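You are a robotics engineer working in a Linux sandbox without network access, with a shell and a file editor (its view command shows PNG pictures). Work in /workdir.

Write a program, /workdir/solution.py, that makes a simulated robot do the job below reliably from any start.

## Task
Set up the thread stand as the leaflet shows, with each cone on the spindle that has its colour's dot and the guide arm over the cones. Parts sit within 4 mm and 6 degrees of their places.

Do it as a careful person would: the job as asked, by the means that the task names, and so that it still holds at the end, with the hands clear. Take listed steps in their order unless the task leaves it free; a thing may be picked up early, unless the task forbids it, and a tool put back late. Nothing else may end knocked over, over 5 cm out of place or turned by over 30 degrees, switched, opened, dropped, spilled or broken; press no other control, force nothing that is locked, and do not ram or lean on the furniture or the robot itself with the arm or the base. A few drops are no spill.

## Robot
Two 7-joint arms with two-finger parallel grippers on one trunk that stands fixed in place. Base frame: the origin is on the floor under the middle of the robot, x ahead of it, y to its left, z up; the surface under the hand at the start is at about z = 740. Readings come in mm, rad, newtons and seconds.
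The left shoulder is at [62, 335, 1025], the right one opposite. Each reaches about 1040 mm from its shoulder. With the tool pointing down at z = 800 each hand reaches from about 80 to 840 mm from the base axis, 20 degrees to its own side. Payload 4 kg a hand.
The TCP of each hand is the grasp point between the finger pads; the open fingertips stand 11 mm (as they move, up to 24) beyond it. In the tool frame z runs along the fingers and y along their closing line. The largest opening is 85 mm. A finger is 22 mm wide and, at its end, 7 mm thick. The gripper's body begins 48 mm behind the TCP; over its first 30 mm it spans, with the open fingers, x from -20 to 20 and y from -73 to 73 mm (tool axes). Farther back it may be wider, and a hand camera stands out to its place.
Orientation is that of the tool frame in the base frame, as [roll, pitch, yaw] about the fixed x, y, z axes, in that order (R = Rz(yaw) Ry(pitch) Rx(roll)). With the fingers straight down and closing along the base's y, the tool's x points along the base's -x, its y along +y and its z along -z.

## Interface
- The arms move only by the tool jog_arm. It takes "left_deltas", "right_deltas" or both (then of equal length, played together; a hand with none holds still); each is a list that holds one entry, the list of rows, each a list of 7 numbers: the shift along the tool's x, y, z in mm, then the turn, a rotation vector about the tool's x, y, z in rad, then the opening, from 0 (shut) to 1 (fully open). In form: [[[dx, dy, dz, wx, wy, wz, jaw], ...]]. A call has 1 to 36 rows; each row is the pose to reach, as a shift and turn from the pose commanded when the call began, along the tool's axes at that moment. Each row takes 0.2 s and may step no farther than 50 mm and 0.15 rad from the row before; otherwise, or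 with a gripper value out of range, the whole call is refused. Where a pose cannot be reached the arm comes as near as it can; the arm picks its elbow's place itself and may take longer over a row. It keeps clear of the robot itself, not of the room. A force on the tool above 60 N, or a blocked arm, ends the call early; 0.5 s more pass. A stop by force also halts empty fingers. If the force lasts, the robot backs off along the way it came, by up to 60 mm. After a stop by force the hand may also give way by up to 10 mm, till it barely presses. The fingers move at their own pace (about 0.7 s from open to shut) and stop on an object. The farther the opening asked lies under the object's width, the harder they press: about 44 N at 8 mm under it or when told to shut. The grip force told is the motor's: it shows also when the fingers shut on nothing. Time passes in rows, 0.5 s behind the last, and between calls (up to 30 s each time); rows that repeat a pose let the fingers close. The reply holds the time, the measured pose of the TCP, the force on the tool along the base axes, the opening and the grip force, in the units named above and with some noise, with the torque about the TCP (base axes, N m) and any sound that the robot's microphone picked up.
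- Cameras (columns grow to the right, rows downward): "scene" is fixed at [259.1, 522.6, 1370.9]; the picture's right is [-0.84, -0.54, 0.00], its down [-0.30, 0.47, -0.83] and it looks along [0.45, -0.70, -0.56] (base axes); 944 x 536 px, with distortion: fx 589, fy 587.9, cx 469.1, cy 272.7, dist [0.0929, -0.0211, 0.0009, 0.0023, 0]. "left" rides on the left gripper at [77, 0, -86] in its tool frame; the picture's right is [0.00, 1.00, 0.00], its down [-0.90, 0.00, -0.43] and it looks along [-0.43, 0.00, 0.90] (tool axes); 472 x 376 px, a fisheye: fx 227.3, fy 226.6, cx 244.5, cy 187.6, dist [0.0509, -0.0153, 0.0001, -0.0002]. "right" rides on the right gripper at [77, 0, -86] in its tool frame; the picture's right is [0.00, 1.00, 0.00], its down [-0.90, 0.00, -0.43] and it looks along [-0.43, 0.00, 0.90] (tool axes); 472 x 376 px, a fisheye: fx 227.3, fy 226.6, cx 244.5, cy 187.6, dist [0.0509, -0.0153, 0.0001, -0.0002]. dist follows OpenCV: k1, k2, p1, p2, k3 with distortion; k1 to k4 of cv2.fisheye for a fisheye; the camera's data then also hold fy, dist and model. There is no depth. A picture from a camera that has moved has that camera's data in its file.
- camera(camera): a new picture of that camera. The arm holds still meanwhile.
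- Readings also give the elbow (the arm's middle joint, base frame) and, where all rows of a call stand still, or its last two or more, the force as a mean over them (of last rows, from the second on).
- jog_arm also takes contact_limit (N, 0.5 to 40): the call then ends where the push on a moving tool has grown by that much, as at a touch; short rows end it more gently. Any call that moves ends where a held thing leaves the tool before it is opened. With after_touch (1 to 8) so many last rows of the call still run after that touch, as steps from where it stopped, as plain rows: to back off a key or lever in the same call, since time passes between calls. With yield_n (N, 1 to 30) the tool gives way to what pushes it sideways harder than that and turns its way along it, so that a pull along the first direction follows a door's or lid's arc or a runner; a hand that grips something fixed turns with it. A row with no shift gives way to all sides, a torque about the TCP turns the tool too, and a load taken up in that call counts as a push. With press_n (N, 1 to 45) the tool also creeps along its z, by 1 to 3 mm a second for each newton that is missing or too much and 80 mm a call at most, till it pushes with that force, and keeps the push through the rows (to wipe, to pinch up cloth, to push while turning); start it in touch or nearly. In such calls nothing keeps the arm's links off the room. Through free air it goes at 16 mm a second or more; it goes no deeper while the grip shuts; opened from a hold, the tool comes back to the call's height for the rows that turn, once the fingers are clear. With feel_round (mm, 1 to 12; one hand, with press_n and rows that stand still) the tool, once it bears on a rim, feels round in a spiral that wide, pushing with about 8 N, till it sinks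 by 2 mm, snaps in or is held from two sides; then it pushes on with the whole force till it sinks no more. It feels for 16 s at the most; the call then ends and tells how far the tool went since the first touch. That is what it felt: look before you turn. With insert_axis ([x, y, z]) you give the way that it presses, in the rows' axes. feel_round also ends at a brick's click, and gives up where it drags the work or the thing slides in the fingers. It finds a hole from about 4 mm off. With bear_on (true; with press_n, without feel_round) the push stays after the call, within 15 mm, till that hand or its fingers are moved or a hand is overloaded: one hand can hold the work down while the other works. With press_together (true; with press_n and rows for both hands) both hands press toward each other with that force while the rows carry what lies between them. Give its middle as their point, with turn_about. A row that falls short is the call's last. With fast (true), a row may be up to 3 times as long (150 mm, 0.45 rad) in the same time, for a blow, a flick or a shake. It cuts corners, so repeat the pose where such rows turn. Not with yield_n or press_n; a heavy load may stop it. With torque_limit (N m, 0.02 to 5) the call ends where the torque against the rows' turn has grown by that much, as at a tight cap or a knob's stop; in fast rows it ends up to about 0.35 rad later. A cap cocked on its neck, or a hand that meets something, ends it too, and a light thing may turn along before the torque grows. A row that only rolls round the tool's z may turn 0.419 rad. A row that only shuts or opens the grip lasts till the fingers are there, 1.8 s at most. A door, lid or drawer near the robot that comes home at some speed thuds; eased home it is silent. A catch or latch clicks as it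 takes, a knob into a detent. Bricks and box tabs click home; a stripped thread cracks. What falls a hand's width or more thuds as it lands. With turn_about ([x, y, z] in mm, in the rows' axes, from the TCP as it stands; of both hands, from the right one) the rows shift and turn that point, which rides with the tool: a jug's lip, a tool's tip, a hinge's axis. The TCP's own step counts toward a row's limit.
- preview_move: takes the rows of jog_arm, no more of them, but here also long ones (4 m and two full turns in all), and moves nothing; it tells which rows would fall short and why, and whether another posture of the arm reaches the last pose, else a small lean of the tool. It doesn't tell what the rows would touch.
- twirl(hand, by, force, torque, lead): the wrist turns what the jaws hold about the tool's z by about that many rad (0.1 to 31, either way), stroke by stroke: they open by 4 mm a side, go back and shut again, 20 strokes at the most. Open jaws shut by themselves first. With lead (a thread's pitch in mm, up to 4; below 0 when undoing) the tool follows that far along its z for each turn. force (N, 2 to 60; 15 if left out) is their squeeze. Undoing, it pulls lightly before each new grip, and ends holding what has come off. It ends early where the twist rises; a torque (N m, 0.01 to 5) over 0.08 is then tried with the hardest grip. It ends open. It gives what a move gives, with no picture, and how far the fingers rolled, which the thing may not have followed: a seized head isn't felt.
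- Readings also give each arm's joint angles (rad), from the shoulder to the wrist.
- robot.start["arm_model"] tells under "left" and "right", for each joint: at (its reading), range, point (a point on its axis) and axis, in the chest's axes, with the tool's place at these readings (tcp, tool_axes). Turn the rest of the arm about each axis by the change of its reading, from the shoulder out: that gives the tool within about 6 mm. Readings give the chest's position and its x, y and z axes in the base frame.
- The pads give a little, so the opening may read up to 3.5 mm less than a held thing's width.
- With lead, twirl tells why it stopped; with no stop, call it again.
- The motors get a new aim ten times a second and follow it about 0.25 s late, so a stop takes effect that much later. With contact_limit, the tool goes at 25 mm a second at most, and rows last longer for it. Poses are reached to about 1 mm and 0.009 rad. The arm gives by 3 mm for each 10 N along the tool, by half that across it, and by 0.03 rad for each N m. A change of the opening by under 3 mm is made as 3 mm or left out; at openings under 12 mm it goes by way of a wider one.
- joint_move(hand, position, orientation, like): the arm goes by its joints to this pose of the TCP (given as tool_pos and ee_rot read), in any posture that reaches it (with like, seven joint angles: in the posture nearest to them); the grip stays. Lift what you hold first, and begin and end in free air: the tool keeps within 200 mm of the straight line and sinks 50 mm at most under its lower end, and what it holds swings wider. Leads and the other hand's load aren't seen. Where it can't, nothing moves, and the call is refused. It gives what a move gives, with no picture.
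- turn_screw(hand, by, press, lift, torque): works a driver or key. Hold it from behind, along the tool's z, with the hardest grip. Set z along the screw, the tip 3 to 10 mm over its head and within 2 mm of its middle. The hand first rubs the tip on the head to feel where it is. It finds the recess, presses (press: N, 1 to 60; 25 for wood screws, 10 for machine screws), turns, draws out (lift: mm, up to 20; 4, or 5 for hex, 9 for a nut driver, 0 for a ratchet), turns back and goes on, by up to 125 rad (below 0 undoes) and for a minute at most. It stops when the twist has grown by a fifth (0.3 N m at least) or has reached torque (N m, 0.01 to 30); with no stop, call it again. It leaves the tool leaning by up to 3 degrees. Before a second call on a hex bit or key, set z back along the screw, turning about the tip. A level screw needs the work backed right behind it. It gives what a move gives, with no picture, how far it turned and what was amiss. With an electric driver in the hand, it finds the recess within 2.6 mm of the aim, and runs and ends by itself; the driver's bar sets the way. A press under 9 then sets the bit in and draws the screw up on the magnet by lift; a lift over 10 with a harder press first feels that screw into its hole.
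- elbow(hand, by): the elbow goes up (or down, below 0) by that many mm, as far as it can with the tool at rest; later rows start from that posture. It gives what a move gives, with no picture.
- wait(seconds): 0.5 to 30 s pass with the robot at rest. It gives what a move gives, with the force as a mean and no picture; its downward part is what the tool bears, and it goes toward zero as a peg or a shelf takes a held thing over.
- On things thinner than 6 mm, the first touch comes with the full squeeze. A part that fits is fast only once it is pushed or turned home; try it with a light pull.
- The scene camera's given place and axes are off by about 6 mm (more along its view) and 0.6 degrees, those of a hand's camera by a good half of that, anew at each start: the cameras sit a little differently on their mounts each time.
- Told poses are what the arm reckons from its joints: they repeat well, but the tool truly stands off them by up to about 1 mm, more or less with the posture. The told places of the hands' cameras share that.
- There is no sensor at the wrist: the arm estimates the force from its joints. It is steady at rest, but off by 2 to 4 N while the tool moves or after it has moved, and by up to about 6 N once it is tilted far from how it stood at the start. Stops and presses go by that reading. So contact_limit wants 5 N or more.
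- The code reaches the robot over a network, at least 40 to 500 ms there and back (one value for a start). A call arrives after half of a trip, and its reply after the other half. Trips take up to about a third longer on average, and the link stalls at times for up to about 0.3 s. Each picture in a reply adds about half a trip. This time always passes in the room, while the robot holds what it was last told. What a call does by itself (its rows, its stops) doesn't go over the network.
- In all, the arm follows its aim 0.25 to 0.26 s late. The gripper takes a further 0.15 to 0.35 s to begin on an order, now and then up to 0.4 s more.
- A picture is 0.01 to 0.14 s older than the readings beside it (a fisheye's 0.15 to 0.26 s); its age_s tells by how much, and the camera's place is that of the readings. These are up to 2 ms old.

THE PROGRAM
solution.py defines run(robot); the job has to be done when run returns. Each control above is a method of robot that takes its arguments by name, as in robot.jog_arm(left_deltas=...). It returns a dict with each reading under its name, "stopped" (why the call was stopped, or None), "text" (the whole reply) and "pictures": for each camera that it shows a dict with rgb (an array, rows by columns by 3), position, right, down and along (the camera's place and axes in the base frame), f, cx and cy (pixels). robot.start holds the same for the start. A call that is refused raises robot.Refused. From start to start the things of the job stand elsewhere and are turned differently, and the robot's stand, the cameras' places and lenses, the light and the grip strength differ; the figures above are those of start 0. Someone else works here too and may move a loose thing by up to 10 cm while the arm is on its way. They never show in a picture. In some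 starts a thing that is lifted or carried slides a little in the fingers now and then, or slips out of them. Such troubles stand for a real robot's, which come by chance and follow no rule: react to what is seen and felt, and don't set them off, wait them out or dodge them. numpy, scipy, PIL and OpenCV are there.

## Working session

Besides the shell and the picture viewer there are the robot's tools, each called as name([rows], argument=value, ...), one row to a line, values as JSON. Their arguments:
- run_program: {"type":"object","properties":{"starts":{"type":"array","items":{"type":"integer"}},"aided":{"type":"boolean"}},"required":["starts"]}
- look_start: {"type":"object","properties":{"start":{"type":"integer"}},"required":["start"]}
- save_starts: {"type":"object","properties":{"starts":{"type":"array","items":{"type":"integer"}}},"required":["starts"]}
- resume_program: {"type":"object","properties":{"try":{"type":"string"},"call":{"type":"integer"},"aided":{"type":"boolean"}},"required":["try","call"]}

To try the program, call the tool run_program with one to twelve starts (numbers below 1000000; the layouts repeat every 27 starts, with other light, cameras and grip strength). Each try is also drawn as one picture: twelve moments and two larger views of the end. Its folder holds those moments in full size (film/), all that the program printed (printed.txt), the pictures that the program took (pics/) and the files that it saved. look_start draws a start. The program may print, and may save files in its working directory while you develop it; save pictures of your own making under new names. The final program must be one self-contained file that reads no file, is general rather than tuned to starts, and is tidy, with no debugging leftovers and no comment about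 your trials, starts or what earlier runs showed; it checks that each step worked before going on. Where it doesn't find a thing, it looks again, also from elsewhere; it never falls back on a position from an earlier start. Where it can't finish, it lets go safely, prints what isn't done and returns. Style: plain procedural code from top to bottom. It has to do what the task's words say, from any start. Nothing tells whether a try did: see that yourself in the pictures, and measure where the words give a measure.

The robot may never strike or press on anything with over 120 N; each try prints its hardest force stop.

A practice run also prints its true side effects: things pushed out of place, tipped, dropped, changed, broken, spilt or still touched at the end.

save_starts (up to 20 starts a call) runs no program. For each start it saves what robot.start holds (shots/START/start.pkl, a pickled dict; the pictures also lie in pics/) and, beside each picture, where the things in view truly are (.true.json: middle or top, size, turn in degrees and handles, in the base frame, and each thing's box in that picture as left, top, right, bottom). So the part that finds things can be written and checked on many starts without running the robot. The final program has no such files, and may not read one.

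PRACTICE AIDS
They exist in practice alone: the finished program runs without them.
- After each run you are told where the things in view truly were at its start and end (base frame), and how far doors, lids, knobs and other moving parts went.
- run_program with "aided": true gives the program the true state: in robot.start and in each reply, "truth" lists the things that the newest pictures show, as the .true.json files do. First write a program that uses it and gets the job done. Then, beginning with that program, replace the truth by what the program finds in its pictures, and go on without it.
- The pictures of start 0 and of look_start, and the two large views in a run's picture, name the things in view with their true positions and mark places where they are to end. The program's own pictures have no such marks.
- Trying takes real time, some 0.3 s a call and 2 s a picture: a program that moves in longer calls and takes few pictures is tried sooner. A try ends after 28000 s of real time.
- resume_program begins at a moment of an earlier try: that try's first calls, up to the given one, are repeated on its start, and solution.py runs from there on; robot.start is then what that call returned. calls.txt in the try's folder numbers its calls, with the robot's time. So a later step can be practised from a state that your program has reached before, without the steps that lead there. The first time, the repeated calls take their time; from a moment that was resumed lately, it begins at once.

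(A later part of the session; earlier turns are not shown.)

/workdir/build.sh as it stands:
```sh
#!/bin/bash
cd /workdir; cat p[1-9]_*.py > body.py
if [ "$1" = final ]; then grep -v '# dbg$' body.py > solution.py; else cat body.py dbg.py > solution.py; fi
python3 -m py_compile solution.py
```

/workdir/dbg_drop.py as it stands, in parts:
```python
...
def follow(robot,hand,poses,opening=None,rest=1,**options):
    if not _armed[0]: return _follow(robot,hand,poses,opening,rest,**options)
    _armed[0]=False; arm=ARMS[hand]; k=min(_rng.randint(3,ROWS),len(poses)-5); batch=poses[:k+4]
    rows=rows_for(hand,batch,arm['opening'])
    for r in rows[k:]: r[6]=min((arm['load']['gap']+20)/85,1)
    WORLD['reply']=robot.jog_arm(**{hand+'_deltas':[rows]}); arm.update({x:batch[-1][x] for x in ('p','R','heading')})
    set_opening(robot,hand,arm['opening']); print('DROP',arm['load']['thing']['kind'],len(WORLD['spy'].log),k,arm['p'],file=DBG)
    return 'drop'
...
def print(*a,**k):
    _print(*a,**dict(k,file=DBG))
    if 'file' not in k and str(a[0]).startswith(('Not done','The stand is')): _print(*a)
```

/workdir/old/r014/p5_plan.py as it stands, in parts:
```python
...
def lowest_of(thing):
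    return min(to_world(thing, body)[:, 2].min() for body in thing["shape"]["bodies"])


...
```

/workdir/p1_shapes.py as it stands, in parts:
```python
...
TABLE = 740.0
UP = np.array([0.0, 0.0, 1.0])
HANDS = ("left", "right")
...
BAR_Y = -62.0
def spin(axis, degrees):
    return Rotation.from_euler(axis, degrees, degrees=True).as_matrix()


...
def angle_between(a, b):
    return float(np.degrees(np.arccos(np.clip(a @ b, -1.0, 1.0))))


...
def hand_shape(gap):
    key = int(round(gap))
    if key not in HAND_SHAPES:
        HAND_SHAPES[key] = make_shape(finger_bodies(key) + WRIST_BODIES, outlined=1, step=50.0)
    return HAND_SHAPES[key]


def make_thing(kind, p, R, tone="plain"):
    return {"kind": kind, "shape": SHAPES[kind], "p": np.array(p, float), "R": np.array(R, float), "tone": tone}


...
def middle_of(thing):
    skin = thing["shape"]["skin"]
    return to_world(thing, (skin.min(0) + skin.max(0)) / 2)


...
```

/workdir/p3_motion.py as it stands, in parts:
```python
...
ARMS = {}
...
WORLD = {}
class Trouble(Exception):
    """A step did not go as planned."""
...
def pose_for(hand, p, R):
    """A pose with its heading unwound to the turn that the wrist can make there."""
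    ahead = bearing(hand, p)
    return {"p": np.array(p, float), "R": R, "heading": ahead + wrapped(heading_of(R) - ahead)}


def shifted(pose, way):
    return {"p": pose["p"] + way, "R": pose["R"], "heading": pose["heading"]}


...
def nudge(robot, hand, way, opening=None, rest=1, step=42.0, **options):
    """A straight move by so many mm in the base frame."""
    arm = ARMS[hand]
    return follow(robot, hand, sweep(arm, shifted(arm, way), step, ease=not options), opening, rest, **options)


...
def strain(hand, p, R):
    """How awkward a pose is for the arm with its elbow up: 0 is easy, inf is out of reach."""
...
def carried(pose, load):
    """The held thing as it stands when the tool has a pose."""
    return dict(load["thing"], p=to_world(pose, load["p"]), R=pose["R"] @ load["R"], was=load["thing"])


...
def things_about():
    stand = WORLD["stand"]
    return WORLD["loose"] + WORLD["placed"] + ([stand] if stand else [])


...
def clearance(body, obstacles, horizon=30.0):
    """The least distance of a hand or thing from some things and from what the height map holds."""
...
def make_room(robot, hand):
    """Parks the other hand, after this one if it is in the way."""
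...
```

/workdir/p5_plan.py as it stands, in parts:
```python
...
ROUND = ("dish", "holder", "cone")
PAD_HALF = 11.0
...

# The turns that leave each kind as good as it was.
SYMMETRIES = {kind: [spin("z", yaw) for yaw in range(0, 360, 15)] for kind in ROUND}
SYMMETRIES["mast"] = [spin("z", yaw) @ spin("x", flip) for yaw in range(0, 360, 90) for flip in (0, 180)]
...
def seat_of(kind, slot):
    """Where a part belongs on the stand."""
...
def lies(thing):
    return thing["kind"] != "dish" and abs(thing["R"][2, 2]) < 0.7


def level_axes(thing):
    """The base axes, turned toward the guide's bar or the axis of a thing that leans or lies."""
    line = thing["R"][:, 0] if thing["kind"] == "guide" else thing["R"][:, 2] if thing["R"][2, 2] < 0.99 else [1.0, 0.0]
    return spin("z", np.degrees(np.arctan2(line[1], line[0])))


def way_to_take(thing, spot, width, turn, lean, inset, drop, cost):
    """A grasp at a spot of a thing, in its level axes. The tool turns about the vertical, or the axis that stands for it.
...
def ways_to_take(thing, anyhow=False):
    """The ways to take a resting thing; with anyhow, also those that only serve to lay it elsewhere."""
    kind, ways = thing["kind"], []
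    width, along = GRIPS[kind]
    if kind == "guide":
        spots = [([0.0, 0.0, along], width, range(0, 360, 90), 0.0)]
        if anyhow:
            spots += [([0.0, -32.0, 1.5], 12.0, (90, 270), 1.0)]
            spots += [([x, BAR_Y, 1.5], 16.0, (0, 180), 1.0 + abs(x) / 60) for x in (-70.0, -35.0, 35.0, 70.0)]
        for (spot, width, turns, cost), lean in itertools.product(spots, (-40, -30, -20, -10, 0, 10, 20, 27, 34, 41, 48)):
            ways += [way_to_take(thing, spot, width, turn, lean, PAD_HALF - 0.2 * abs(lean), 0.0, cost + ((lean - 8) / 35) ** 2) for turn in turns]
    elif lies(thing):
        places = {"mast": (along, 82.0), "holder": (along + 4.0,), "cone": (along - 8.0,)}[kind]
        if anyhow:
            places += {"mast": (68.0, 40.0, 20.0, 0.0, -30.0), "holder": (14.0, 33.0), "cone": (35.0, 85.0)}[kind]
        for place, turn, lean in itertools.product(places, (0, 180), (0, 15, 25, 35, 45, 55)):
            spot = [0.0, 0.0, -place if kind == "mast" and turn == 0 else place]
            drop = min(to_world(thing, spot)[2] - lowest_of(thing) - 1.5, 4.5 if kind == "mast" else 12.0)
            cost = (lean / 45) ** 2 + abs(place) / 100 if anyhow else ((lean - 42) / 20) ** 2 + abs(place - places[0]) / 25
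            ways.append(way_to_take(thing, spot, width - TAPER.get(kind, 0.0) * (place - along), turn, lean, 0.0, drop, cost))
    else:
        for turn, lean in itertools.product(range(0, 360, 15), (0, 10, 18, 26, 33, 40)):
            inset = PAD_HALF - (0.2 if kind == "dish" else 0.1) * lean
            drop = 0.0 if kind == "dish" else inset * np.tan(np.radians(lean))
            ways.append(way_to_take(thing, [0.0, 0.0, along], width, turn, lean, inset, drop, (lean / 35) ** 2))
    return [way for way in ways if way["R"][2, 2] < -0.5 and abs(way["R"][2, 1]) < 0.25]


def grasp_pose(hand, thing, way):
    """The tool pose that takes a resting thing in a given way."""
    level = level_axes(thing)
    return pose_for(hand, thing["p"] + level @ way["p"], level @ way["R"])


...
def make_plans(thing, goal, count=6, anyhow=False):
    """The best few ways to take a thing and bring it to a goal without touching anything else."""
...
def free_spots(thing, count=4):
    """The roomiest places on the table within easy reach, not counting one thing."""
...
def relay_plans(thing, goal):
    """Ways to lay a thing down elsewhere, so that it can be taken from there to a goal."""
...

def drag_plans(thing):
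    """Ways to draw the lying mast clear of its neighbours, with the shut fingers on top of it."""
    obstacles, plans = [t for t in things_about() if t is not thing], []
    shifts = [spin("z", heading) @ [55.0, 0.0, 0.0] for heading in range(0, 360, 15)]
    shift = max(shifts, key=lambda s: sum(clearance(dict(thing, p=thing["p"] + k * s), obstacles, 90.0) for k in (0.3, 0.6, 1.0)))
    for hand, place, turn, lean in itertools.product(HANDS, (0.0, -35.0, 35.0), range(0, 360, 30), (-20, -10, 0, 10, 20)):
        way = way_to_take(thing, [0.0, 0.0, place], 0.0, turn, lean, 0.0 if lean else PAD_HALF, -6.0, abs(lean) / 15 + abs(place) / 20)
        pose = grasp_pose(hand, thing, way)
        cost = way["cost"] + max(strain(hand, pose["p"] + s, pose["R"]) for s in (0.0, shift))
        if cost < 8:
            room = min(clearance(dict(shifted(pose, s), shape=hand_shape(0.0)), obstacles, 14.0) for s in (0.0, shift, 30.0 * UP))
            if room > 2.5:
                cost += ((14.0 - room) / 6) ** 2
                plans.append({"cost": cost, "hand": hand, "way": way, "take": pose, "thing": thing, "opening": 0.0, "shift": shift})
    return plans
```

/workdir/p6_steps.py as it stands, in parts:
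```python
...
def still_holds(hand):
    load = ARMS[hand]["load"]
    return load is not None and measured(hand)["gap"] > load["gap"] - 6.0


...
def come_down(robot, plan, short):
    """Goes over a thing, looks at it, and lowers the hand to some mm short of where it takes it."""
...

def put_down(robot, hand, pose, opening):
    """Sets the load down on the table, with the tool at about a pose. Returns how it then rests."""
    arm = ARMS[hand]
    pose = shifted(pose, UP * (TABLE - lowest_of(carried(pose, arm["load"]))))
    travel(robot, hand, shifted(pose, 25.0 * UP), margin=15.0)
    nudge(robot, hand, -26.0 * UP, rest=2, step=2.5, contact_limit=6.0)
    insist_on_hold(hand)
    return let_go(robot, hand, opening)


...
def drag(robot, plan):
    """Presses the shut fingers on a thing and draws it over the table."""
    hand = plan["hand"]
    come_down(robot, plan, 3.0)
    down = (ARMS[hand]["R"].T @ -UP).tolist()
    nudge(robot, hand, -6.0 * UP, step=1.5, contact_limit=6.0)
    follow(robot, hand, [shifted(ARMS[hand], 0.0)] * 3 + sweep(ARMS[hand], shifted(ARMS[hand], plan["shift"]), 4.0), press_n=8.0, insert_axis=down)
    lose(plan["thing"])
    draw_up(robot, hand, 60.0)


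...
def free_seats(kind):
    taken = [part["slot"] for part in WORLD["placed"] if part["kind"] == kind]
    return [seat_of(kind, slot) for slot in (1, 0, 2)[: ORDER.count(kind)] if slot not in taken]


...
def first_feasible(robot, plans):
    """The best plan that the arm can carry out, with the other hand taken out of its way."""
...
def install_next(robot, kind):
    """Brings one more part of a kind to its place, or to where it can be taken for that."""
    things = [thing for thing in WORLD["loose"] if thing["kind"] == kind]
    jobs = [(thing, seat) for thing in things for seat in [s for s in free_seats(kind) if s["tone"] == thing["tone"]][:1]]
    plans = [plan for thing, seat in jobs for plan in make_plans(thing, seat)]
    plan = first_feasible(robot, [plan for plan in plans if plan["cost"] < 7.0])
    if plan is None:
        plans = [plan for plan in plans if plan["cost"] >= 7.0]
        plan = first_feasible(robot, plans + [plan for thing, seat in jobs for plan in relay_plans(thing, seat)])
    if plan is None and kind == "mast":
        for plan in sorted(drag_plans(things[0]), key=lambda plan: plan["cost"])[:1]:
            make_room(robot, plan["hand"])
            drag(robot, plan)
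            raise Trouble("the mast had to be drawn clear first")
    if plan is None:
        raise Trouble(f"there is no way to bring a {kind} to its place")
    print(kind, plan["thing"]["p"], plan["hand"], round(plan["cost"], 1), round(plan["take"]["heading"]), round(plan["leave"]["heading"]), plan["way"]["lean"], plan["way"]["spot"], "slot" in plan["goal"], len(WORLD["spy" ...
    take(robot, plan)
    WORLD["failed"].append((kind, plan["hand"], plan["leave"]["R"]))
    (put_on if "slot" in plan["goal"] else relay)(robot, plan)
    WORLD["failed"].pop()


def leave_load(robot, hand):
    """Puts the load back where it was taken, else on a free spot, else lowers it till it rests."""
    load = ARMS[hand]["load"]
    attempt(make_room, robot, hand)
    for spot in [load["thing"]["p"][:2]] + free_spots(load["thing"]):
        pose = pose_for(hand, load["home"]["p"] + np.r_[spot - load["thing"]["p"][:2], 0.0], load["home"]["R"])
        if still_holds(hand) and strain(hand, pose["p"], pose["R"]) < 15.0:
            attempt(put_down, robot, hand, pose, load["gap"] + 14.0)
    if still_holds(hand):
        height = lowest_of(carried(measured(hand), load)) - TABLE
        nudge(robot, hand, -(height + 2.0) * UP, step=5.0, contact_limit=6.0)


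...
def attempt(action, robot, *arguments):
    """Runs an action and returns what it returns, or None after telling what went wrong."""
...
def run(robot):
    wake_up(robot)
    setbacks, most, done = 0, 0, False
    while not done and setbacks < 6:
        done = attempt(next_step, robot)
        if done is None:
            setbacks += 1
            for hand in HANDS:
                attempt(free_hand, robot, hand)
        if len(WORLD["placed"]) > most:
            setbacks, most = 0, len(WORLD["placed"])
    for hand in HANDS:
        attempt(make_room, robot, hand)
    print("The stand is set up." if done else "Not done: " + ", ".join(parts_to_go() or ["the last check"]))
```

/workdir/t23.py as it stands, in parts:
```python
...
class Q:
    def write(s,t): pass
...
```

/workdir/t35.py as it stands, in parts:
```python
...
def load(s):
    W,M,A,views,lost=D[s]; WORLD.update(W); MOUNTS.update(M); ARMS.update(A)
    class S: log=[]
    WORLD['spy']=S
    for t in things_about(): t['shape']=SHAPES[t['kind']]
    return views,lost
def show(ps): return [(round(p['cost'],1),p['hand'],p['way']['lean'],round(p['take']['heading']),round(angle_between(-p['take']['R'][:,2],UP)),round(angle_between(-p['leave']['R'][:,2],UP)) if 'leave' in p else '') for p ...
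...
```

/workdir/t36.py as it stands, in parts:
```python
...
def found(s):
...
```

```bash
cd /workdir; cat > sub.py <<'E'
def sub(f,a,b,n=1):
    s=open(f).read(); assert s.count(a)>=1,(f,a); open(f,'w').write(s.replace(a,b) if n==0 else s.replace(a,b,n))
def between(f,a,b,new):
    s=open(f).read(); i=s.index(a); j=s.index(b,i) if b else len(s); open(f,'w').write(s[:i]+new+s[j:])
E
python3 - <<'E'
from sub import *
sub('p5_plan.py','''        for turn, lean in itertools.product(range(0, 360, 15), (0, 10, 18, 26, 33, 40)):
            inset = PAD_HALF - (0.2 if kind == "dish" else 0.1) * lean
            drop = 0.0 if kind == "dish" else inset * np.tan(np.radians(lean))
''','''        for turn, lean in itertools.product(range(0, 360, 15), (0, 10, 18, 26, 33, 40) + (-15, -30, -45) * anyhow):
            inset = PAD_HALF - (0.2 if kind == "dish" else 0.1) * abs(lean)
            drop = 0.0 if kind == "dish" else inset * np.tan(np.radians(abs(lean)))
''')
between('p5_plan.py','def drag_plans',None,'''def righting_plans(thing):
    """Ways to lay a fallen holder or cone down elsewhere, so that it can be stood up from there."""
    if thing["kind"] not in ROUND or not lies(thing):
        return []
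    return relay_plans(thing, make_thing(thing["kind"], np.r_[free_spots(thing)[0], TABLE], np.eye(3)))


def drag_plans(thing):
    """Ways to draw a part clear of its neighbours, with the shut fingers on top of it."""
    kind, obstacles, plans = thing["kind"], [t for t in things_about() if t is not thing], []
    rolls = kind in ("holder", "cone")
    if rolls and not lies(thing):
        return []
    headings = (-25, 0, 25, 155, 180, 205) if rolls else range(0, 360, 15)
    shifts = [level_axes(thing) @ spin("z", heading) @ [55.0, 0.0, 0.0] for heading in headings]
    shift = max(shifts, key=lambda s: sum(clearance(dict(thing, p=thing["p"] + k * s), obstacles, 90.0) for k in (0.3, 0.6, 1.0)))
    spots, thickness = DRAG_SPOTS[kind]
    for hand, (rank, spot), turn, lean in itertools.product(HANDS, enumerate(spots), range(0, 360, 30), (-35, -20, -10, 0, 10, 20, 35)):
        way = way_to_take(thing, spot, 0.0, turn, lean, 0.0 if lean else PAD_HALF, -thickness, rank)
        pose = grasp_pose(hand, thing, way)
        cost = way["cost"] + angle_between(pose["R"][:, 2], -UP) / 15 + max(strain(hand, pose["p"] + s, pose["R"]) for s in (0.0, shift))
        if cost < 8:
            bodies = [dict(shifted(pose, s + 3.0 * UP), shape=hand_shape(0.0)) for s in (0.0, shift / 2, shift, 30.0 * UP)]
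            room = min(clearance(body, obstacles, 14.0) for body in bodies)
            if room > 2.5:
                cost += ((14.0 - room) / 6) ** 2
                plans.append({"cost": cost, "hand": hand, "way": way, "take": pose, "thing": thing, "opening": 0.0, "shift": shift})
    return plans


''')
sub('p5_plan.py','''
# The turns that leave''','''
# For each kind: where the fingers may press on it to draw it along, and how far above that its surface is.
DRAG_SPOTS = {
    "dish": ([(0, 0, 2)], 0.0),
    "holder": ([(0, 0, 21)], 15.0),
    "cone": ([(0, 0, 50)], 23.0),
    "mast": ([(0, 0, 0), (0, 0, -35), (0, 0, 35)], 6.0),
    "guide": ([(0, BAR_Y, 10), (-40, BAR_Y, 10), (40, BAR_Y, 10)], 0.0),
}

# The turns that leave''')
sub('p6_steps.py','''    if plan is None and kind == "mast":
        for plan in sorted(drag_plans(things[0]), key=lambda plan: plan["cost"])[:1]:
            make_room(robot, plan["hand"])
            drag(robot, plan)
            raise Trouble("the mast had to be drawn clear first")
    if plan is None:
        raise Trouble(f"there is no way to bring a {kind} to its place")
''','''    if plan is None:
        plan = first_feasible(robot, [plan for thing in things for plan in righting_plans(thing)])
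    if plan is None:
        plans = [plan for thing in things for plan in drag_plans(thing)]
        if not plans:
            raise Trouble(f"there is no way to bring a {kind} to its place")
        return drag(robot, min(plans, key=lambda plan: plan["cost"]))
''')
sub('p6_steps.py','''    hand = plan["hand"]
    come_down(robot, plan, 3.0)
    down = (ARMS[hand]["R"].T @ -UP).tolist()
    nudge(robot, hand, -6.0 * UP, step=1.5, contact_limit=6.0)
''','''    hand = plan["hand"]
    print("   drag", plan["thing"]["kind"], plan["shift"], hand, round(plan["cost"], 1), len(WORLD["spy"].log))  # dbg
    make_room(robot, hand)
    come_down(robot, plan, 8.0)
    down = (ARMS[hand]["R"].T @ -UP).tolist()
    nudge(robot, hand, -13.0 * UP, step=1.5, contact_limit=6.0)
''')
sub('p6_steps.py','''def put_down(robot, hand, pose, opening):
    """Sets the load down on the table, with the tool at about a pose. Returns how it then rests."""
    arm = ARMS[hand]
    pose = shifted(pose, UP * (TABLE - lowest_of(carried(pose, arm["load"]))))
''','''def put_down(robot, hand, pose, opening, floor=TABLE):
    """Sets the load down, with the tool at about a pose. Returns how it then rests."""
    pose = shifted(pose, UP * (floor - lowest_of(carried(pose, ARMS[hand]["load"]))))
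''')
sub('p6_steps.py','''    for spot in [load["thing"]["p"][:2]] + free_spots(load["thing"]):
        pose = pose_for(hand, load["home"]["p"] + np.r_[spot - load["thing"]["p"][:2], 0.0], load["home"]["R"])
        if still_holds(hand) and strain(hand, pose["p"], pose["R"]) < 15.0:
            attempt(put_down, robot, hand, pose, load["gap"] + 14.0)
''','''    home = middle_of(load["thing"])[:2]
    for spot, floor in [(home, lowest_of(load["thing"]))] + [(spot, TABLE) for spot in free_spots(load["thing"])]:
        pose = pose_for(hand, load["home"]["p"] + np.r_[spot - home, 0.0], load["home"]["R"])
        if still_holds(hand) and strain(hand, pose["p"], pose["R"]) < 15.0:
            attempt(put_down, robot, hand, pose, load["gap"] + 14.0, floor)
''')
sub('p6_steps.py','''    setbacks, most, done = 0, 0, False
    while not done and setbacks < 6:
        done = attempt(next_step, robot)
        if done is None:
            setbacks += 1
            for hand in HANDS:
                attempt(free_hand, robot, hand)
        if len(WORLD["placed"]) > most:
            setbacks, most = 0, len(WORLD["placed"])
''','''    idle, most, done = 0, 0, False
    while not done and idle < 9:
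        done = attempt(next_step, robot)
        if done is None:
            for hand in HANDS:
                attempt(free_hand, robot, hand)
        idle = 0 if len(WORLD["placed"]) > most else idle + 1
        most = max(most, len(WORLD["placed"]))
''')
E
cat > t37.py <<'E'
exec(open('t36.py').read().split("if __name__=='__main__':\n  for s in [int(a) for a in sys.argv[1:]]:\n    t=found")[0])
def cascade(t):
    seat=[x for x in free_seats(t['kind']) if x['tone']==t['tone']][0]; t0=time.time()
    print('  direct',show(make_plans(t,seat))); print('  relay',show(relay_plans(t,seat))); print('  right',show(righting_plans(t))); d=drag_plans(t); print('  drag',show(d),d and d[0]['shift'],round(time.time()-t0),flush=True)
for s in [int(a) for a in sys.argv[1:]]:
    if s==62:
        load(s); WORLD['loose']=[t for t in WORLD['loose'] if t['kind']!='cone']
        WORLD['placed']+=[seat_of('cone',k) for k in range(3) if WORLD['dots'][k]!='pink']
        d=np.array([609,-220])-[659,-208]; t=make_thing('cone',[659,-208,767.3],spin('z',np.degrees(np.arctan2(d[1],d[0])))@spin('y',95.2),'pink'); WORLD['loose'].append(t)
    else: t=found(s)
    print(s,middle_of(t),t['R'][:,2]); cascade(t)
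E
(python3 t37.py 50 51 56 > v/o1.txt 2>&1 &) ; python3 t37.py 62 53 52 > v/o2.txt 2>&1; sleep 10; cat v/o1.txt v/o2.txt | sed 's/np.float64//g'
```

```text
50 [472.52 173.65 756.78] [-0.33  0.2   0.92]
  direct []
  relay []
  right []
  drag [((4.1), 'left', -35, -59, 19, ''), ((4.6), 'right', 35, 121, 19, '')] [-52.76  15.53   0.  ] 14
51 [600.78 175.22 769.14] [ 0.15 -0.9   0.42]
  direct []
  relay [((8.2), 'right', -30, 100, 35, 30), ((8.2), 'right', -30, 106, 37, 30)]
  right []
  drag [((3.3), 'right', -35, 100, 30, ''), ((4.4), 'left', -35, 100, 30, '')] [ 44.78 -31.94   0.  ] 9
56 [677.98 144.41 775.35] [-0.52 -0.85 -0.06]
  direct []
  relay []
  right []
  drag [((2.1), 'left', 0, -31, 0, ''), ((2.1), 'left', 0, -1, 0, '')] [-28.46 -47.07   0.  ] 16
62 [ 605.74 -220.78  762.32] [-0.97 -0.23 -0.09]
  direct []
  relay [((9.9), 'right', 15, 13, 15, 21), ((9.9), 'right', 15, 13, 15, 21)]
  right [((9.5), 'right', 15, 13, 15, 21), ((9.6), 'right', 15, 13, 15, 21)]
  drag [(0.0, 'right', 0, 13, 0, ''), (0.0, 'right', 0, -17, 0, '')] [-43.05 -34.24   0.  ] 9
53 [ 615.91 -102.45  765.18] [-0.05 -0.02  1.  ]
  direct [((4.9), 'right', 18, 75, 20, 18), ((4.9), 'right', 18, 75, 20, 18)]
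  relay [((9.2), 'right', 0, 90, 3, 0), ((9.2), 'right', 0, 90, 3, 0)]
  right []
  drag [((1.8), 'right', 0, 30, 3, ''), ((1.9), 'right', 0, 0, 3, '')] [ 0. 55.  0.] 23
52 [717.83 359.26 765.67] [0.15 0.89 0.43]
  direct [((6.4), 'left', 0, 81, 0, 64), ((6.4), 'left', 0, 81, 0, 64)]
  relay [(5.2, 'left', 15, -99, 15, 49), (5.2, 'left', 15, -99, 15, 49)]
  right [(5.1, 'left', 15, -99, 15, 49), (5.1, 'left', 15, -99, 15, 49)]
  drag [(0.4, 'left', 0, 21, 0, ''), (0.4, 'left', 0, 51, 0, '')] [30.99 45.44  0.  ] 13
```

```bash
cd /workdir; sed -i "s/_rng.randint(3,ROWS)/_rng.randint(3,ROWS if arm['load']['thing']['kind'] in ROUND else 2*ROWS)/" dbg_drop.py; ./build.sh; (echo; echo "DROP=dict(dish=.3,holder=.35,cone=.5,mast=.9,guide=.9); ROWS=8"; cat dbg_drop.py) >> solution.py; python3 -m pyflakes solution.py 2>&1 | head; python3 -c "import solution"
```

```text
python3.13: No module named pyflakes
```

run_program(starts=[64,65,66,67,68,69,70,71,72,73], aided=true)

```text
start 64: the program ran to its end; ended at 1061 s after 553 calls; force stops 0; side effects: cone yellow was dropped, not set down; cone green was dropped, not set down; picture: runs/015_start64/film.png
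truly, at the start (base frame, mm): stand base middle [593.0, -74.0, 784.0], turned -97.0 degrees; cone dish middle [333.0, 20.0, 745.0], turned -71.0 degrees; cone holder middle [711.0, 201.0, 761.0], turned 18.0 degrees; cone dish middle [580.0, 176.0, 745.0], turned -19.0 degrees; cone holder middle [411.0, 151.0, 761.0], turned 87.0 degrees; cone dish middle [701.0, 120.0, 745.0], turned 93.0 degrees; cone holder middle [439.0, 20.0, 761.0], turned 60.0 degrees; overlock cone middle [620.0, -382.0, 795.0], turned 1.0 degrees; overlock cone middle [522.0, -370.0, 795.0], turned -76.0 degrees; overlock cone middle [732.0, -245.0, 795.0], turned 179.0 degrees; square mast middle [468.0, -121.0, 746.0], turned 134.0 degrees; guide arm middle [753.0, -467.0, 753.0], turned -120.0 degrees; roll spindle middle [530.0, 350.0, 767.0], turned 90.0 degrees; roll spindle middle [610.0, 350.0, 767.0], turned 90.0 degrees; spindle block middle [610.0, 350.0, 749.0], turned -90.0 degrees
truly, at the end (base frame, mm): stand base middle [593.0, -74.0, 784.0], turned -97.0 degrees; cone dish middle [568.0, -157.0, 763.0], turned -80.0 degrees; cone dish middle [590.0, 11.0, 763.0], turned -25.0 degrees; cone dish middle [579.0, -73.0, 763.0], turned 106.0 degrees; overlock cone middle [590.0, 11.0, 817.0], turned 157.0 degrees; overlock cone middle [579.0, -72.0, 817.0], turned -69.0 degrees; overlock cone middle [568.0, -157.0, 817.0], turned -177.0 degrees; square mast middle [638.0, -80.0, 858.0], turned 83.0 degrees; guide arm middle [607.0, -76.0, 948.0], turned -97.0 degrees; folded teal t-shirt middle [436.0, -814.0, 770.0], turned -89.0 degrees
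The stand is set up.

start 65: the program ran to its end; ended at 1183 s after 621 calls; force stops 0; side effects: none; picture: runs/015_start65/film.png
truly, at the start (base frame, mm): stand base middle [599.0, 50.0, 784.0], turned -90.0 degrees; cone dish middle [426.0, 295.0, 745.0], turned -172.0 degrees; cone holder middle [552.0, 434.0, 761.0], turned -126.0 degrees; cone dish middle [586.0, 260.0, 745.0], turned 101.0 degrees; cone holder middle [735.0, 373.0, 761.0], turned -90.0 degrees; cone dish middle [727.0, 137.0, 745.0], turned 81.0 degrees; cone holder middle [709.0, 266.0, 761.0], turned -34.0 degrees; overlock cone middle [725.0, 33.0, 795.0], turned -74.0 degrees; overlock cone middle [557.0, -151.0, 795.0], turned -60.0 degrees; overlock cone middle [401.0, -85.0, 795.0], turned 100.0 degrees; square mast middle [453.0, 123.0, 746.0], turned 121.0 degrees; guide arm middle [816.0, -238.0, 753.0], turned 34.0 degrees; roll spindle middle [530.0, 500.0, 767.0], turned 90.0 degrees; roll spindle middle [610.0, 500.0, 767.0], turned 90.0 degrees; spindle block middle [610.0, 500.0, 749.0], turned -90.0 degrees; roll spindle middle [690.0, 500.0, 767.0], turned 90.0 degrees
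truly, at the end (base frame, mm): stand base middle [599.0, 50.0, 784.0], turned -90.0 degrees; cone dish middle [585.0, 136.0, 763.0], turned 157.0 degrees; cone dish middle [585.0, 51.0, 763.0], turned 99.0 degrees; cone dish middle [585.0, -34.0, 763.0], turned 4.0 degrees; overlock cone middle [585.0, 135.0, 817.0], turned -64.0 degrees; overlock cone middle [586.0, 50.0, 817.0], turned 13.0 degrees; overlock cone middle [585.0, -34.0, 817.0], turned 103.0 degrees; square mast middle [645.0, 50.0, 858.0], turned -180.0 degrees; guide arm middle [613.0, 50.0, 948.0], turned -90.0 degrees; roll spindle middle [530.0, 500.0, 767.0], turned 90.0 degrees; roll spindle middle [610.0, 500.0, 767.0], turned 90.0 degrees; spindle block middle [610.0, 500.0, 749.0], turned -90.0 degrees; folded teal t-shirt middle [436.0, -664.0, 770.0], turned -89.0 degrees; folded teal t-shirt middle [442.0, -658.0, 750.0], turned -91.0 degrees; guide bar middle [487.0, 700.0, 746.0], turned -90.0 degrees; dispenser base middle [587.0, 700.0, 771.0], turned -90.0 degrees
The stand is set up.

start 66: the program ran to its end; ended at 1181 s after 646 calls; force stops 0; side effects: cone green was dropped, not set down; picture: runs/015_start66/film.png
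truly, at the start (base frame, mm): stand base middle [704.0, -121.0, 784.0], turned -85.0 degrees; cone dish middle [836.0, -5.0, 745.0], turned 29.0 degrees; cone holder middle [469.0, -47.0, 761.0], turned -10.0 degrees; cone dish middle [657.0, 182.0, 745.0], turned 2.0 degrees; cone holder middle [710.0, 78.0, 761.0], turned 124.0 degrees; cone dish middle [749.0, 261.0, 745.0], turned 38.0 degrees; cone holder middle [545.0, 296.0, 761.0], turned -106.0 degrees; overlock cone middle [452.0, -191.0, 795.0], turned 179.0 degrees; overlock cone middle [585.0, -348.0, 795.0], turned -170.0 degrees; overlock cone middle [531.0, -131.0, 795.0], turned -1.0 degrees; square mast middle [600.0, -44.0, 746.0], turned 141.0 degrees; guide arm middle [876.0, -388.0, 753.0], turned -140.0 degrees; roll spindle middle [630.0, 350.0, 767.0], turned 90.0 degrees
truly, at the end (base frame, mm): stand base middle [704.0, -121.0, 784.0], turned -85.0 degrees; cone dish middle [698.0, -207.0, 763.0], turned 39.0 degrees; cone dish middle [690.0, -122.0, 763.0], turned 8.0 degrees; cone dish middle [683.0, -38.0, 763.0], turned 32.0 degrees; overlock cone middle [683.0, -37.0, 817.0], turned 170.0 degrees; overlock cone middle [691.0, -121.0, 817.0], turned 28.0 degrees; overlock cone middle [698.0, -207.0, 817.0], turned -1.0 degrees; square mast middle [750.0, -117.0, 858.0], turned 5.0 degrees; guide arm middle [719.0, -120.0, 948.0], turned -85.0 degrees; guide bar middle [587.0, 550.0, 746.0], turned -90.0 degrees; roll spindle middle [630.0, 350.0, 767.0], turned 90.0 degrees; dispenser base middle [687.0, 550.0, 771.0], turned -90.0 degrees; roll spindle middle [710.0, 350.0, 767.0], turned 90.0 degrees; spindle block middle [710.0, 350.0, 749.0], turned -90.0 degrees; roll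 spindle middle [790.0, 350.0, 767.0], turned 90.0 degrees
The stand is set up.

start 67: the program ran to its end; ended at 2378 s after 990 calls; force stops 0; side effects: none; picture: runs/015_start67/film.png
truly, at the start (base frame, mm): stand base middle [603.0, -127.0, 784.0], turned -94.0 degrees; cone dish middle [411.0, -144.0, 745.0], turned -158.0 degrees; cone holder middle [714.0, -106.0, 761.0], turned -76.0 degrees; cone dish middle [414.0, 9.0, 745.0], turned -89.0 degrees; cone holder middle [614.0, 137.0, 761.0], turned 150.0 degrees; cone dish middle [713.0, 157.0, 745.0], turned 167.0 degrees; cone holder middle [562.0, 59.0, 761.0], turned 56.0 degrees; overlock cone middle [612.0, -354.0, 795.0], turned 175.0 degrees; overlock cone middle [448.0, -324.0, 795.0], turned 0.0 degrees; overlock cone middle [406.0, -235.0, 795.0], turned 161.0 degrees; square mast middle [493.0, -35.0, 746.0], turned 145.0 degrees; guide arm middle [825.0, -334.0, 753.0], turned -166.0 degrees; roll spindle middle [530.0, 350.0, 767.0], turned 90.0 degrees; roll spindle middle [610.0, 350.0, 767.0], turned 90.0 degrees
truly, at the end (base frame, mm): stand base middle [603.0, -127.0, 784.0], turned -93.0 degrees; cone dish middle [585.0, -211.0, 763.0], turned -1.0 degrees; cone holder middle [585.0, -211.0, 790.0], turned -104.0 degrees; cone dish middle [589.0, -126.0, 763.0], turned -77.0 degrees; cone dish middle [594.0, -42.0, 763.0], turned 163.0 degrees; overlock cone middle [594.0, -40.0, 817.0], turned 178.0 degrees; overlock cone middle [589.0, -126.0, 817.0], turned 1.0 degrees; overlock cone middle [404.0, -236.0, 795.0], turned 162.0 degrees; square mast middle [493.0, -35.0, 746.0], turned 145.0 degrees; guide arm middle [825.0, -334.0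, 753.0], turned -166.0 degrees; roll spindle middle [530.0, 350.0, 767.0], turned 90.0 degrees; guide bar middle [487.0, 550.0, 746.0], turned -90.0 degrees; roll spindle middle [610.0, 350.0, 767.0], turned 90.0 degrees; dispenser base middle [587.0, 550.0, 771.0], turned -90.0 degrees; spindle block middle [610.0, 350.0, 749.0], turned -90.0 degrees; roll spindle middle [690.0, 350.0, 767.0], turned 90.0 degrees
Not done: holder, cone, mast, guide

start 68: the program ran to its end; ended at 2871 s after 1528 calls; force stops 0; side effects: none; picture: runs/015_start68/film.png
truly, at the start (base frame, mm): stand base middle [600.0, 1.0, 784.0], turned -90.0 degrees; cone dish middle [411.0, 122.0, 745.0], turned 104.0 degrees; cone holder middle [692.0, 207.0, 761.0], turned 59.0 degrees; cone dish middle [651.0, 351.0, 745.0], turned -153.0 degrees; cone holder middle [693.0, 270.0, 761.0], turned 157.0 degrees; cone dish middle [572.0, 222.0, 745.0], turned 18.0 degrees; cone holder middle [430.0, 309.0, 761.0], turned 66.0 degrees; overlock cone middle [642.0, -307.0, 795.0], turned -82.0 degrees; overlock cone middle [733.0, 53.0, 795.0], turned 41.0 degrees; overlock cone middle [412.0, -26.0, 795.0], turned 4.0 degrees; square mast middle [482.0, -2.0, 746.0], turned 144.0 degrees; guide arm middle [821.0, -205.0, 753.0], turned 22.0 degrees; roll spindle middle [530.0, 450.0, 767.0], turned 90.0 degrees; roll spindle middle [610.0, 450.0, 767.0], turned 90.0 degrees; spindle block middle [610.0, 450.0, 749.0], turned -90.0 degrees; roll spindle middle [690.0, 450.0, 767.0], turned 90.0 degrees
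truly, at the end (base frame, mm): stand base middle [600.0, 1.0, 784.0], turned -90.0 degrees; cone dish middle [585.0, -84.0, 763.0], turned 82.0 degrees; cone dish middle [586.0, 1.0, 763.0], turned -117.0 degrees; cone holder middle [585.0, -83.0, 790.0], turned 117.0 degrees; cone dish middle [586.0, 86.0, 763.0], turned 17.0 degrees; overlock cone middle [585.0, 87.0, 817.0], turned -93.0 degrees; overlock cone middle [585.0, 1.0, 817.0], turned 66.0 degrees; overlock cone middle [431.0, -91.0, 762.0], turned -109.0 degrees; square mast middle [487.0, -2.0, 746.0], turned 164.0 degrees; guide arm middle [821.0, -205.0, 753.0], turned 22.0 degrees; roll spindle middle [530.0, 450.0, 767.0], turned 90.0 degrees; roll spindle middle [610.0, 450.0, 767.0], turned 90.0 degrees; spindle block middle [610.0, 450.0, 749.0], turned -90.0 degrees; roll spindle middle [690.0, 450.0, 767.0], turned 90.0 degrees; folded teal t-shirt middle [436.0, -714.0, 770.0], turned -89.0 degrees; dispenser base middle [587.0, 650.0, 771.0], turned -90.0 degrees
Not done: cone, mast, guide

start 69: the program ran to its end; ended at 1157 s after 554 calls; force stops 0; side effects: none; picture: runs/015_start69/film.png
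truly, at the start (base frame, mm): stand base middle [677.0, -48.0, 784.0], turned -92.0 degrees; cone dish middle [761.0, 315.0, 745.0], turned 166.0 degrees; cone holder middle [591.0, 201.0, 761.0], turned -21.0 degrees; cone dish middle [573.0, 283.0, 745.0], turned 2.0 degrees; cone holder middle [495.0, -24.0, 761.0], turned 42.0 degrees; cone dish middle [691.0, 214.0, 745.0], turned 144.0 degrees; cone holder middle [414.0, 76.0, 761.0], turned 151.0 degrees; overlock cone middle [678.0, -291.0, 795.0], turned -163.0 degrees; overlock cone middle [546.0, -442.0, 795.0], turned 80.0 degrees; overlock cone middle [423.0, -238.0, 795.0], turned -95.0 degrees; square mast middle [564.0, -60.0, 746.0], turned 152.0 degrees; guide arm middle [816.0, -299.0, 753.0], turned -82.0 degrees; roll spindle middle [580.0, 400.0, 767.0], turned 90.0 degrees
truly, at the end (base frame, mm): stand base middle [677.0, -48.0, 784.0], turned -92.0 degrees; cone dish middle [666.0, 37.0, 763.0], turned 166.0 degrees; cone dish middle [661.0, -133.0, 763.0], turned 33.0 degrees; cone dish middle [664.0, -48.0, 763.0], turned 148.0 degrees; overlock cone middle [666.0, 38.0, 817.0], turned 118.0 degrees; overlock cone middle [664.0, -47.0, 817.0], turned 76.0 degrees; overlock cone middle [662.0, -134.0, 817.0], turned -100.0 degrees; square mast middle [724.0, -49.0, 858.0], turned 88.0 degrees; guide arm middle [692.0, -48.0, 948.0], turned -92.0 degrees; roll spindle middle [580.0, 400.0, 767.0], turned 90.0 degrees; roll spindle middle [660.0, 400.0, 767.0], turned 90.0 degrees; spindle block middle [660.0, 400.0, 749.0], turned -90.0 degrees; dispenser base middle [637.0, 600.0, 771.0], turned -90.0 degrees; roll spindle middle [740.0, 400.0, 767.0], turned 90.0 degrees; folded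 teal t-shirt middle [486.0, -764.0, 770.0], turned -89.0 degrees; folded teal t-shirt middle [492.0, -758.0, 750.0], turned -91.0 degrees
The stand is set up.

start 70: the program ran to its end; ended at 1211 s after 604 calls; force stops 0; side effects: none; picture: runs/015_start70/film.png
truly, at the start (base frame, mm): stand base middle [673.0, -98.0, 784.0], turned -90.0 degrees; cone dish middle [573.0, 176.0, 745.0], turned 106.0 degrees; cone holder middle [688.0, 84.0, 761.0], turned -115.0 degrees; cone dish middle [722.0, 155.0, 745.0], turned -86.0 degrees; cone holder middle [450.0, -47.0, 761.0], turned 5.0 degrees; cone dish middle [802.0, -73.0, 745.0], turned -68.0 degrees; cone holder middle [600.0, 91.0, 761.0], turned -65.0 degrees; overlock cone middle [665.0, -506.0, 795.0], turned 111.0 degrees; overlock cone middle [847.0, -253.0, 795.0], turned 33.0 degrees; overlock cone middle [685.0, -310.0, 795.0], turned 109.0 degrees; square mast middle [539.0, -91.0, 746.0], turned 163.0 degrees; guide arm middle [828.0, -430.0, 753.0], turned 85.0 degrees; roll spindle middle [630.0, 350.0, 767.0], turned 90.0 degrees; roll spindle middle [710.0, 350.0, 767.0], turned 90.0 degrees; spindle block middle [710.0, 350.0, 749.0], turned -90.0 degrees; roll spindle middle [790.0, 350.0, 767.0], turned 90.0 degrees
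truly, at the end (base frame, mm): stand base middle [673.0, -98.0, 784.0], turned -90.0 degrees; cone dish middle [659.0, -98.0, 763.0], turned 33.0 degrees; cone dish middle [659.0, -13.0, 763.0], turned -67.0 degrees; cone dish middle [659.0, -183.0, 763.0], turned -80.0 degrees; overlock cone middle [658.0, -13.0, 817.0], turned 109.0 degrees; overlock cone middle [659.0, -98.0, 817.0], turned 59.0 degrees; overlock cone middle [659.0, -183.0, 817.0], turned 114.0 degrees; square mast middle [719.0, -98.0, 858.0], turned 0.0 degrees; guide arm middle [687.0, -98.0, 948.0], turned -90.0 degrees; guide bar middle [587.0, 550.0, 746.0], turned -90.0 degrees; roll spindle middle [630.0, 350.0, 767.0], turned 90.0 degrees; dispenser base middle [687.0, 550.0, 771.0], turned -90.0 degrees; spindle block middle [710.0, 350.0, 749.0], turned -90.0 degrees; label roll middle [630.0, 755.0, 768.0], turned 10.0 degrees
The stand is set up.

start 71: the program ran to its end; ended at 1260 s after 672 calls; force stops 0; side effects: none; picture: runs/015_start71/film.png
truly, at the start (base frame, mm): stand base middle [676.0, 26.0, 784.0], turned -92.0 degrees; cone dish middle [794.0, 235.0, 745.0], turned -119.0 degrees; cone holder middle [813.0, 422.0, 761.0], turned -179.0 degrees; cone dish middle [511.0, 1.0, 745.0], turned -162.0 degrees; cone holder middle [705.0, 384.0, 761.0], turned -9.0 degrees; cone dish middle [488.0, 217.0, 745.0], turned -46.0 degrees; cone holder middle [580.0, 223.0, 761.0], turned 8.0 degrees; overlock cone middle [690.0, -320.0, 795.0], turned 31.0 degrees; overlock cone middle [453.0, 116.0, 795.0], turned -98.0 degrees; overlock cone middle [520.0, -90.0, 795.0], turned -178.0 degrees; square mast middle [575.0, 33.0, 746.0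], turned 140.0 degrees; guide arm middle [914.0, -208.0, 753.0], turned -35.0 degrees; roll spindle middle [630.0, 500.0, 767.0], turned 90.0 degrees; roll spindle middle [710.0, 500.0, 767.0], turned 90.0 degrees; spindle block middle [710.0, 500.0, 749.0], turned -90.0 degrees; roll spindle middle [790.0, 500.0, 767.0], turned 90.0 degrees
truly, at the end (base frame, mm): stand base middle [676.0, 26.0, 784.0], turned -92.0 degrees; cone dish middle [662.0, 27.0, 763.0], turned -125.0 degrees; cone dish middle [665.0, 112.0, 763.0], turned -148.0 degrees; cone dish middle [660.0, -59.0, 763.0], turned 3.0 degrees; overlock cone middle [664.0, 111.0, 817.0], turned 3.0 degrees; overlock cone middle [662.0, 27.0, 817.0], turned -105.0 degrees; overlock cone middle [660.0, -59.0, 817.0], turned 180.0 degrees; square mast middle [722.0, 25.0, 858.0], turned 178.0 degrees; guide arm middle [690.0, 26.0, 948.0], turned -92.0 degrees; roll spindle middle [630.0, 500.0, 767.0], turned 90.0 degrees; folded teal t-shirt middle [536.0, -664.0, 770.0], turned -89.0 degrees; folded teal t-shirt middle [542.0, -658.0, 750.0], turned -91.0 degrees; spindle block middle [710.0, 500.0, 749.0], turned -90.0 degrees; guide bar middle [587.0, 700.0, 746.0], turned -90.0 degrees; dispenser base middle [687.0, 700.0, 771.0], turned -90.0 degrees
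The stand is set up.

start 72: the program ran to its end; ended at 1962 s after 916 calls; force stops 0; side effects: none; picture: runs/015_start72/film.png
truly, at the start (base frame, mm): stand base middle [575.0, -111.0, 784.0], turned -89.0 degrees; cone dish middle [602.0, 109.0, 745.0], turned -55.0 degrees; cone holder middle [398.0, 199.0, 761.0], turned 16.0 degrees; cone dish middle [357.0, -83.0, 745.0], turned 9.0 degrees; cone holder middle [682.0, 246.0, 761.0], turned 127.0 degrees; cone dish middle [406.0, 80.0, 745.0], turned -38.0 degrees; cone holder middle [524.0, 139.0, 761.0], turned 102.0 degrees; overlock cone middle [865.0, -251.0, 795.0], turned 101.0 degrees; overlock cone middle [622.0, -304.0, 795.0], turned -63.0 degrees; overlock cone middle [414.0, -248.0, 795.0], turned -110.0 degrees; square mast middle [461.0, -98.0, 746.0], turned 135.0 degrees; guide arm middle [748.0, -375.0, 753.0], turned -85.0 degrees; roll spindle middle [530.0, 350.0, 767.0], turned 90.0 degrees; roll spindle middle [610.0, 350.0, 767.0], turned 90.0 degrees
truly, at the end (base frame, mm): stand base middle [575.0, -111.0, 784.0], turned -89.0 degrees; cone dish middle [562.0, -196.0, 763.0], turned -73.0 degrees; cone holder middle [560.0, -26.0, 783.0], turned 11.0 degrees; cone dish middle [561.0, -111.0, 763.0], turned 6.0 degrees; cone holder middle [561.0, -111.0, 783.0], turned 123.0 degrees; cone dish middle [561.0, -26.0, 763.0], turned -65.0 degrees; cone holder middle [562.0, -196.0, 783.0], turned 89.0 degrees; overlock cone middle [865.0, -251.0, 795.0], turned 101.0 degrees; overlock cone middle [622.0, -304.0, 795.0], turned -63.0 degrees; overlock cone middle [414.0, -248.0, 795.0], turned -110.0 degrees; square mast middle [461.0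, -98.0, 746.0], turned 135.0 degrees; guide arm middle [748.0, -375.0, 753.0], turned -85.0 degrees; roll spindle middle [530.0, 350.0, 767.0], turned 90.0 degrees; guide bar middle [487.0, 550.0, 746.0], turned -90.0 degrees; roll spindle middle [610.0, 350.0, 767.0], turned 90.0 degrees; dispenser base middle [587.0, 550.0, 771.0], turned -90.0 degrees
Not done: holder, cone, cone, cone, mast, guide

start 73: the program ran to its end; ended at 778 s after 372 calls; force stops 0; side effects: none; picture: runs/015_start73/film.png
truly, at the start (base frame, mm): stand base middle [742.0, -141.0, 784.0], turned 83.0 degrees; cone dish middle [517.0, 32.0, 745.0], turned -45.0 degrees; cone holder middle [618.0, 122.0, 761.0], turned -86.0 degrees; cone dish middle [769.0, 165.0, 745.0], turned 118.0 degrees; cone holder middle [787.0, 82.0, 761.0], turned -159.0 degrees; cone dish middle [533.0, 200.0, 745.0], turned 118.0 degrees; cone holder middle [695.0, 30.0, 761.0], turned -9.0 degrees; overlock cone middle [507.0, -236.0, 795.0], turned 133.0 degrees; overlock cone middle [582.0, -341.0, 795.0], turned -27.0 degrees; overlock cone middle [779.0, -418.0, 795.0], turned -144.0 degrees; square mast middle [611.0, -135.0, 746.0], turned 152.0 degrees; guide arm middle [727.0, -576.0, 753.0], turned -158.0 degrees; roll spindle middle [630.0, 300.0, 767.0], turned 90.0 degrees; roll spindle middle [710.0, 300.0, 767.0], turned 90.0 degrees; spindle block middle [710.0, 300.0, 749.0], turned -90.0 degrees; roll spindle middle [790.0, 300.0, 767.0], turned 90.0 degrees
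truly, at the end (base frame, mm): stand base middle [742.0, -141.0, 784.0], turned 83.0 degrees; cone dish middle [756.0, -142.0, 763.0], turned -40.0 degrees; cone holder middle [841.0, -4.0, 755.0], turned -156.0 degrees; cone dish middle [766.0, -58.0, 763.0], turned 135.0 degrees; cone holder middle [746.0, -227.0, 783.0], turned 153.0 degrees; cone dish middle [746.0, -227.0, 763.0], turned 116.0 degrees; cone holder middle [756.0, -142.0, 783.0], turned -75.0 degrees; overlock cone middle [507.0, -236.0, 795.0], turned 133.0 degrees; overlock cone middle [582.0, -341.0, 795.0], turned -27.0 degrees; overlock cone middle [779.0, -418.0, 795.0], turned -144.0 degrees; square mast middle [611.0, -135.0, 746.0], turned 152.0 degrees; guide arm middle [727.0, -576.0, 753.0], turned -158.0 degrees; dispenser base middle [687.0, 500.0, 771.0], turned -90.0 degrees; roll spindle middle [710.0, 300.0, 767.0], turned 90.0 degrees; spindle block middle [710.0, 300.0, 749.0], turned -90.0 degrees
Not done: holder, cone, cone, cone, mast, guide
```

```bash
cd /workdir; for s in 64 65 66 69 70 71; do echo "== $s"; grep -h "DROP\|Setback\|fallen\|drag\|shifted\|missed\|not on its\|doubt\|felt\|touched" runs/015_start$s/detail.txt | grep -v "Setback: drop" | sed 's/\[.*\]//' | cut -c1-70 | tr '\n' ';' | sed 's/  */ /g'; echo; done
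```

```text
== 64
DROP holder 161 6 ;DROP holder 223 8 ;DROP cone 268 5 ;DROP cone 309 7 ;DROP cone 351 6 ;DROP mast 411 7 ;DROP guide 469 10 ;DROP guide 491 5 ;
== 65
DROP dish 77 4 ;DROP dish 121 3 ;DROP dish 167 3 ;DROP holder 210 8 ;DROP holder 289 7 ;DROP cone 333 4 ;DROP cone 380 8 ;DROP cone 433 8 ;DROP mast 480 11 ;Setback: it found no way there; nothing moved;DROP guide 568 4 ;
== 66
DROP dish 97 4 ;DROP holder 161 8 ;DROP holder 210 7 ;DROP cone 328 6 ;DROP cone 351 8 ;DROP cone 450 7 ;DROP mast 502 8 ;DROP guide 567 9 ; drag guide right 5.0 576;
== 69
Setback: something has been moved;DROP cone 260 5 ;DROP cone 283 4 ; fallen cone 80.63696595308045 0.8860435339308579 1.144364678004876;DROP mast 380 13 ;DROP guide 436 13 ; fallen guide 12.422283598456259 0.9086439983613274 1.2634995883255;
== 70
DROP dish 77 6 ;Setback: something has been moved; shifted holder 0.9137466307277629;DROP holder 261 5 ;Setback: stopped in row 9 (right hand): the held thing left the tool; ;DROP mast 404 15 ;DROP mast 428 8 ;Setback: stopped in row 12 (right hand): the held thing left the tool;;DROP guide 512 9 ;DROP guide 536 8 ; touched at 22.1 575;
== 71
DROP dish 77 4 ;DROP dish 143 3 ;DROP holder 185 7 ;DROP holder 232 4 ;Setback: stopped in row 5 (right hand): the held thing left the tool; ;DROP cone 316 3 ;Setback: stopped in row 4 (right hand): the held thing left the tool; ;DROP cone 383 7 ;DROP cone 425 6 ;Setback: stopped in row 9 (right hand): the held thing left the tool; ;DROP mast 490 15 ;DROP guide 563 13 ; fallen guide 8.750971436878578 0.8732394366197183 1.32061287382066;
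```

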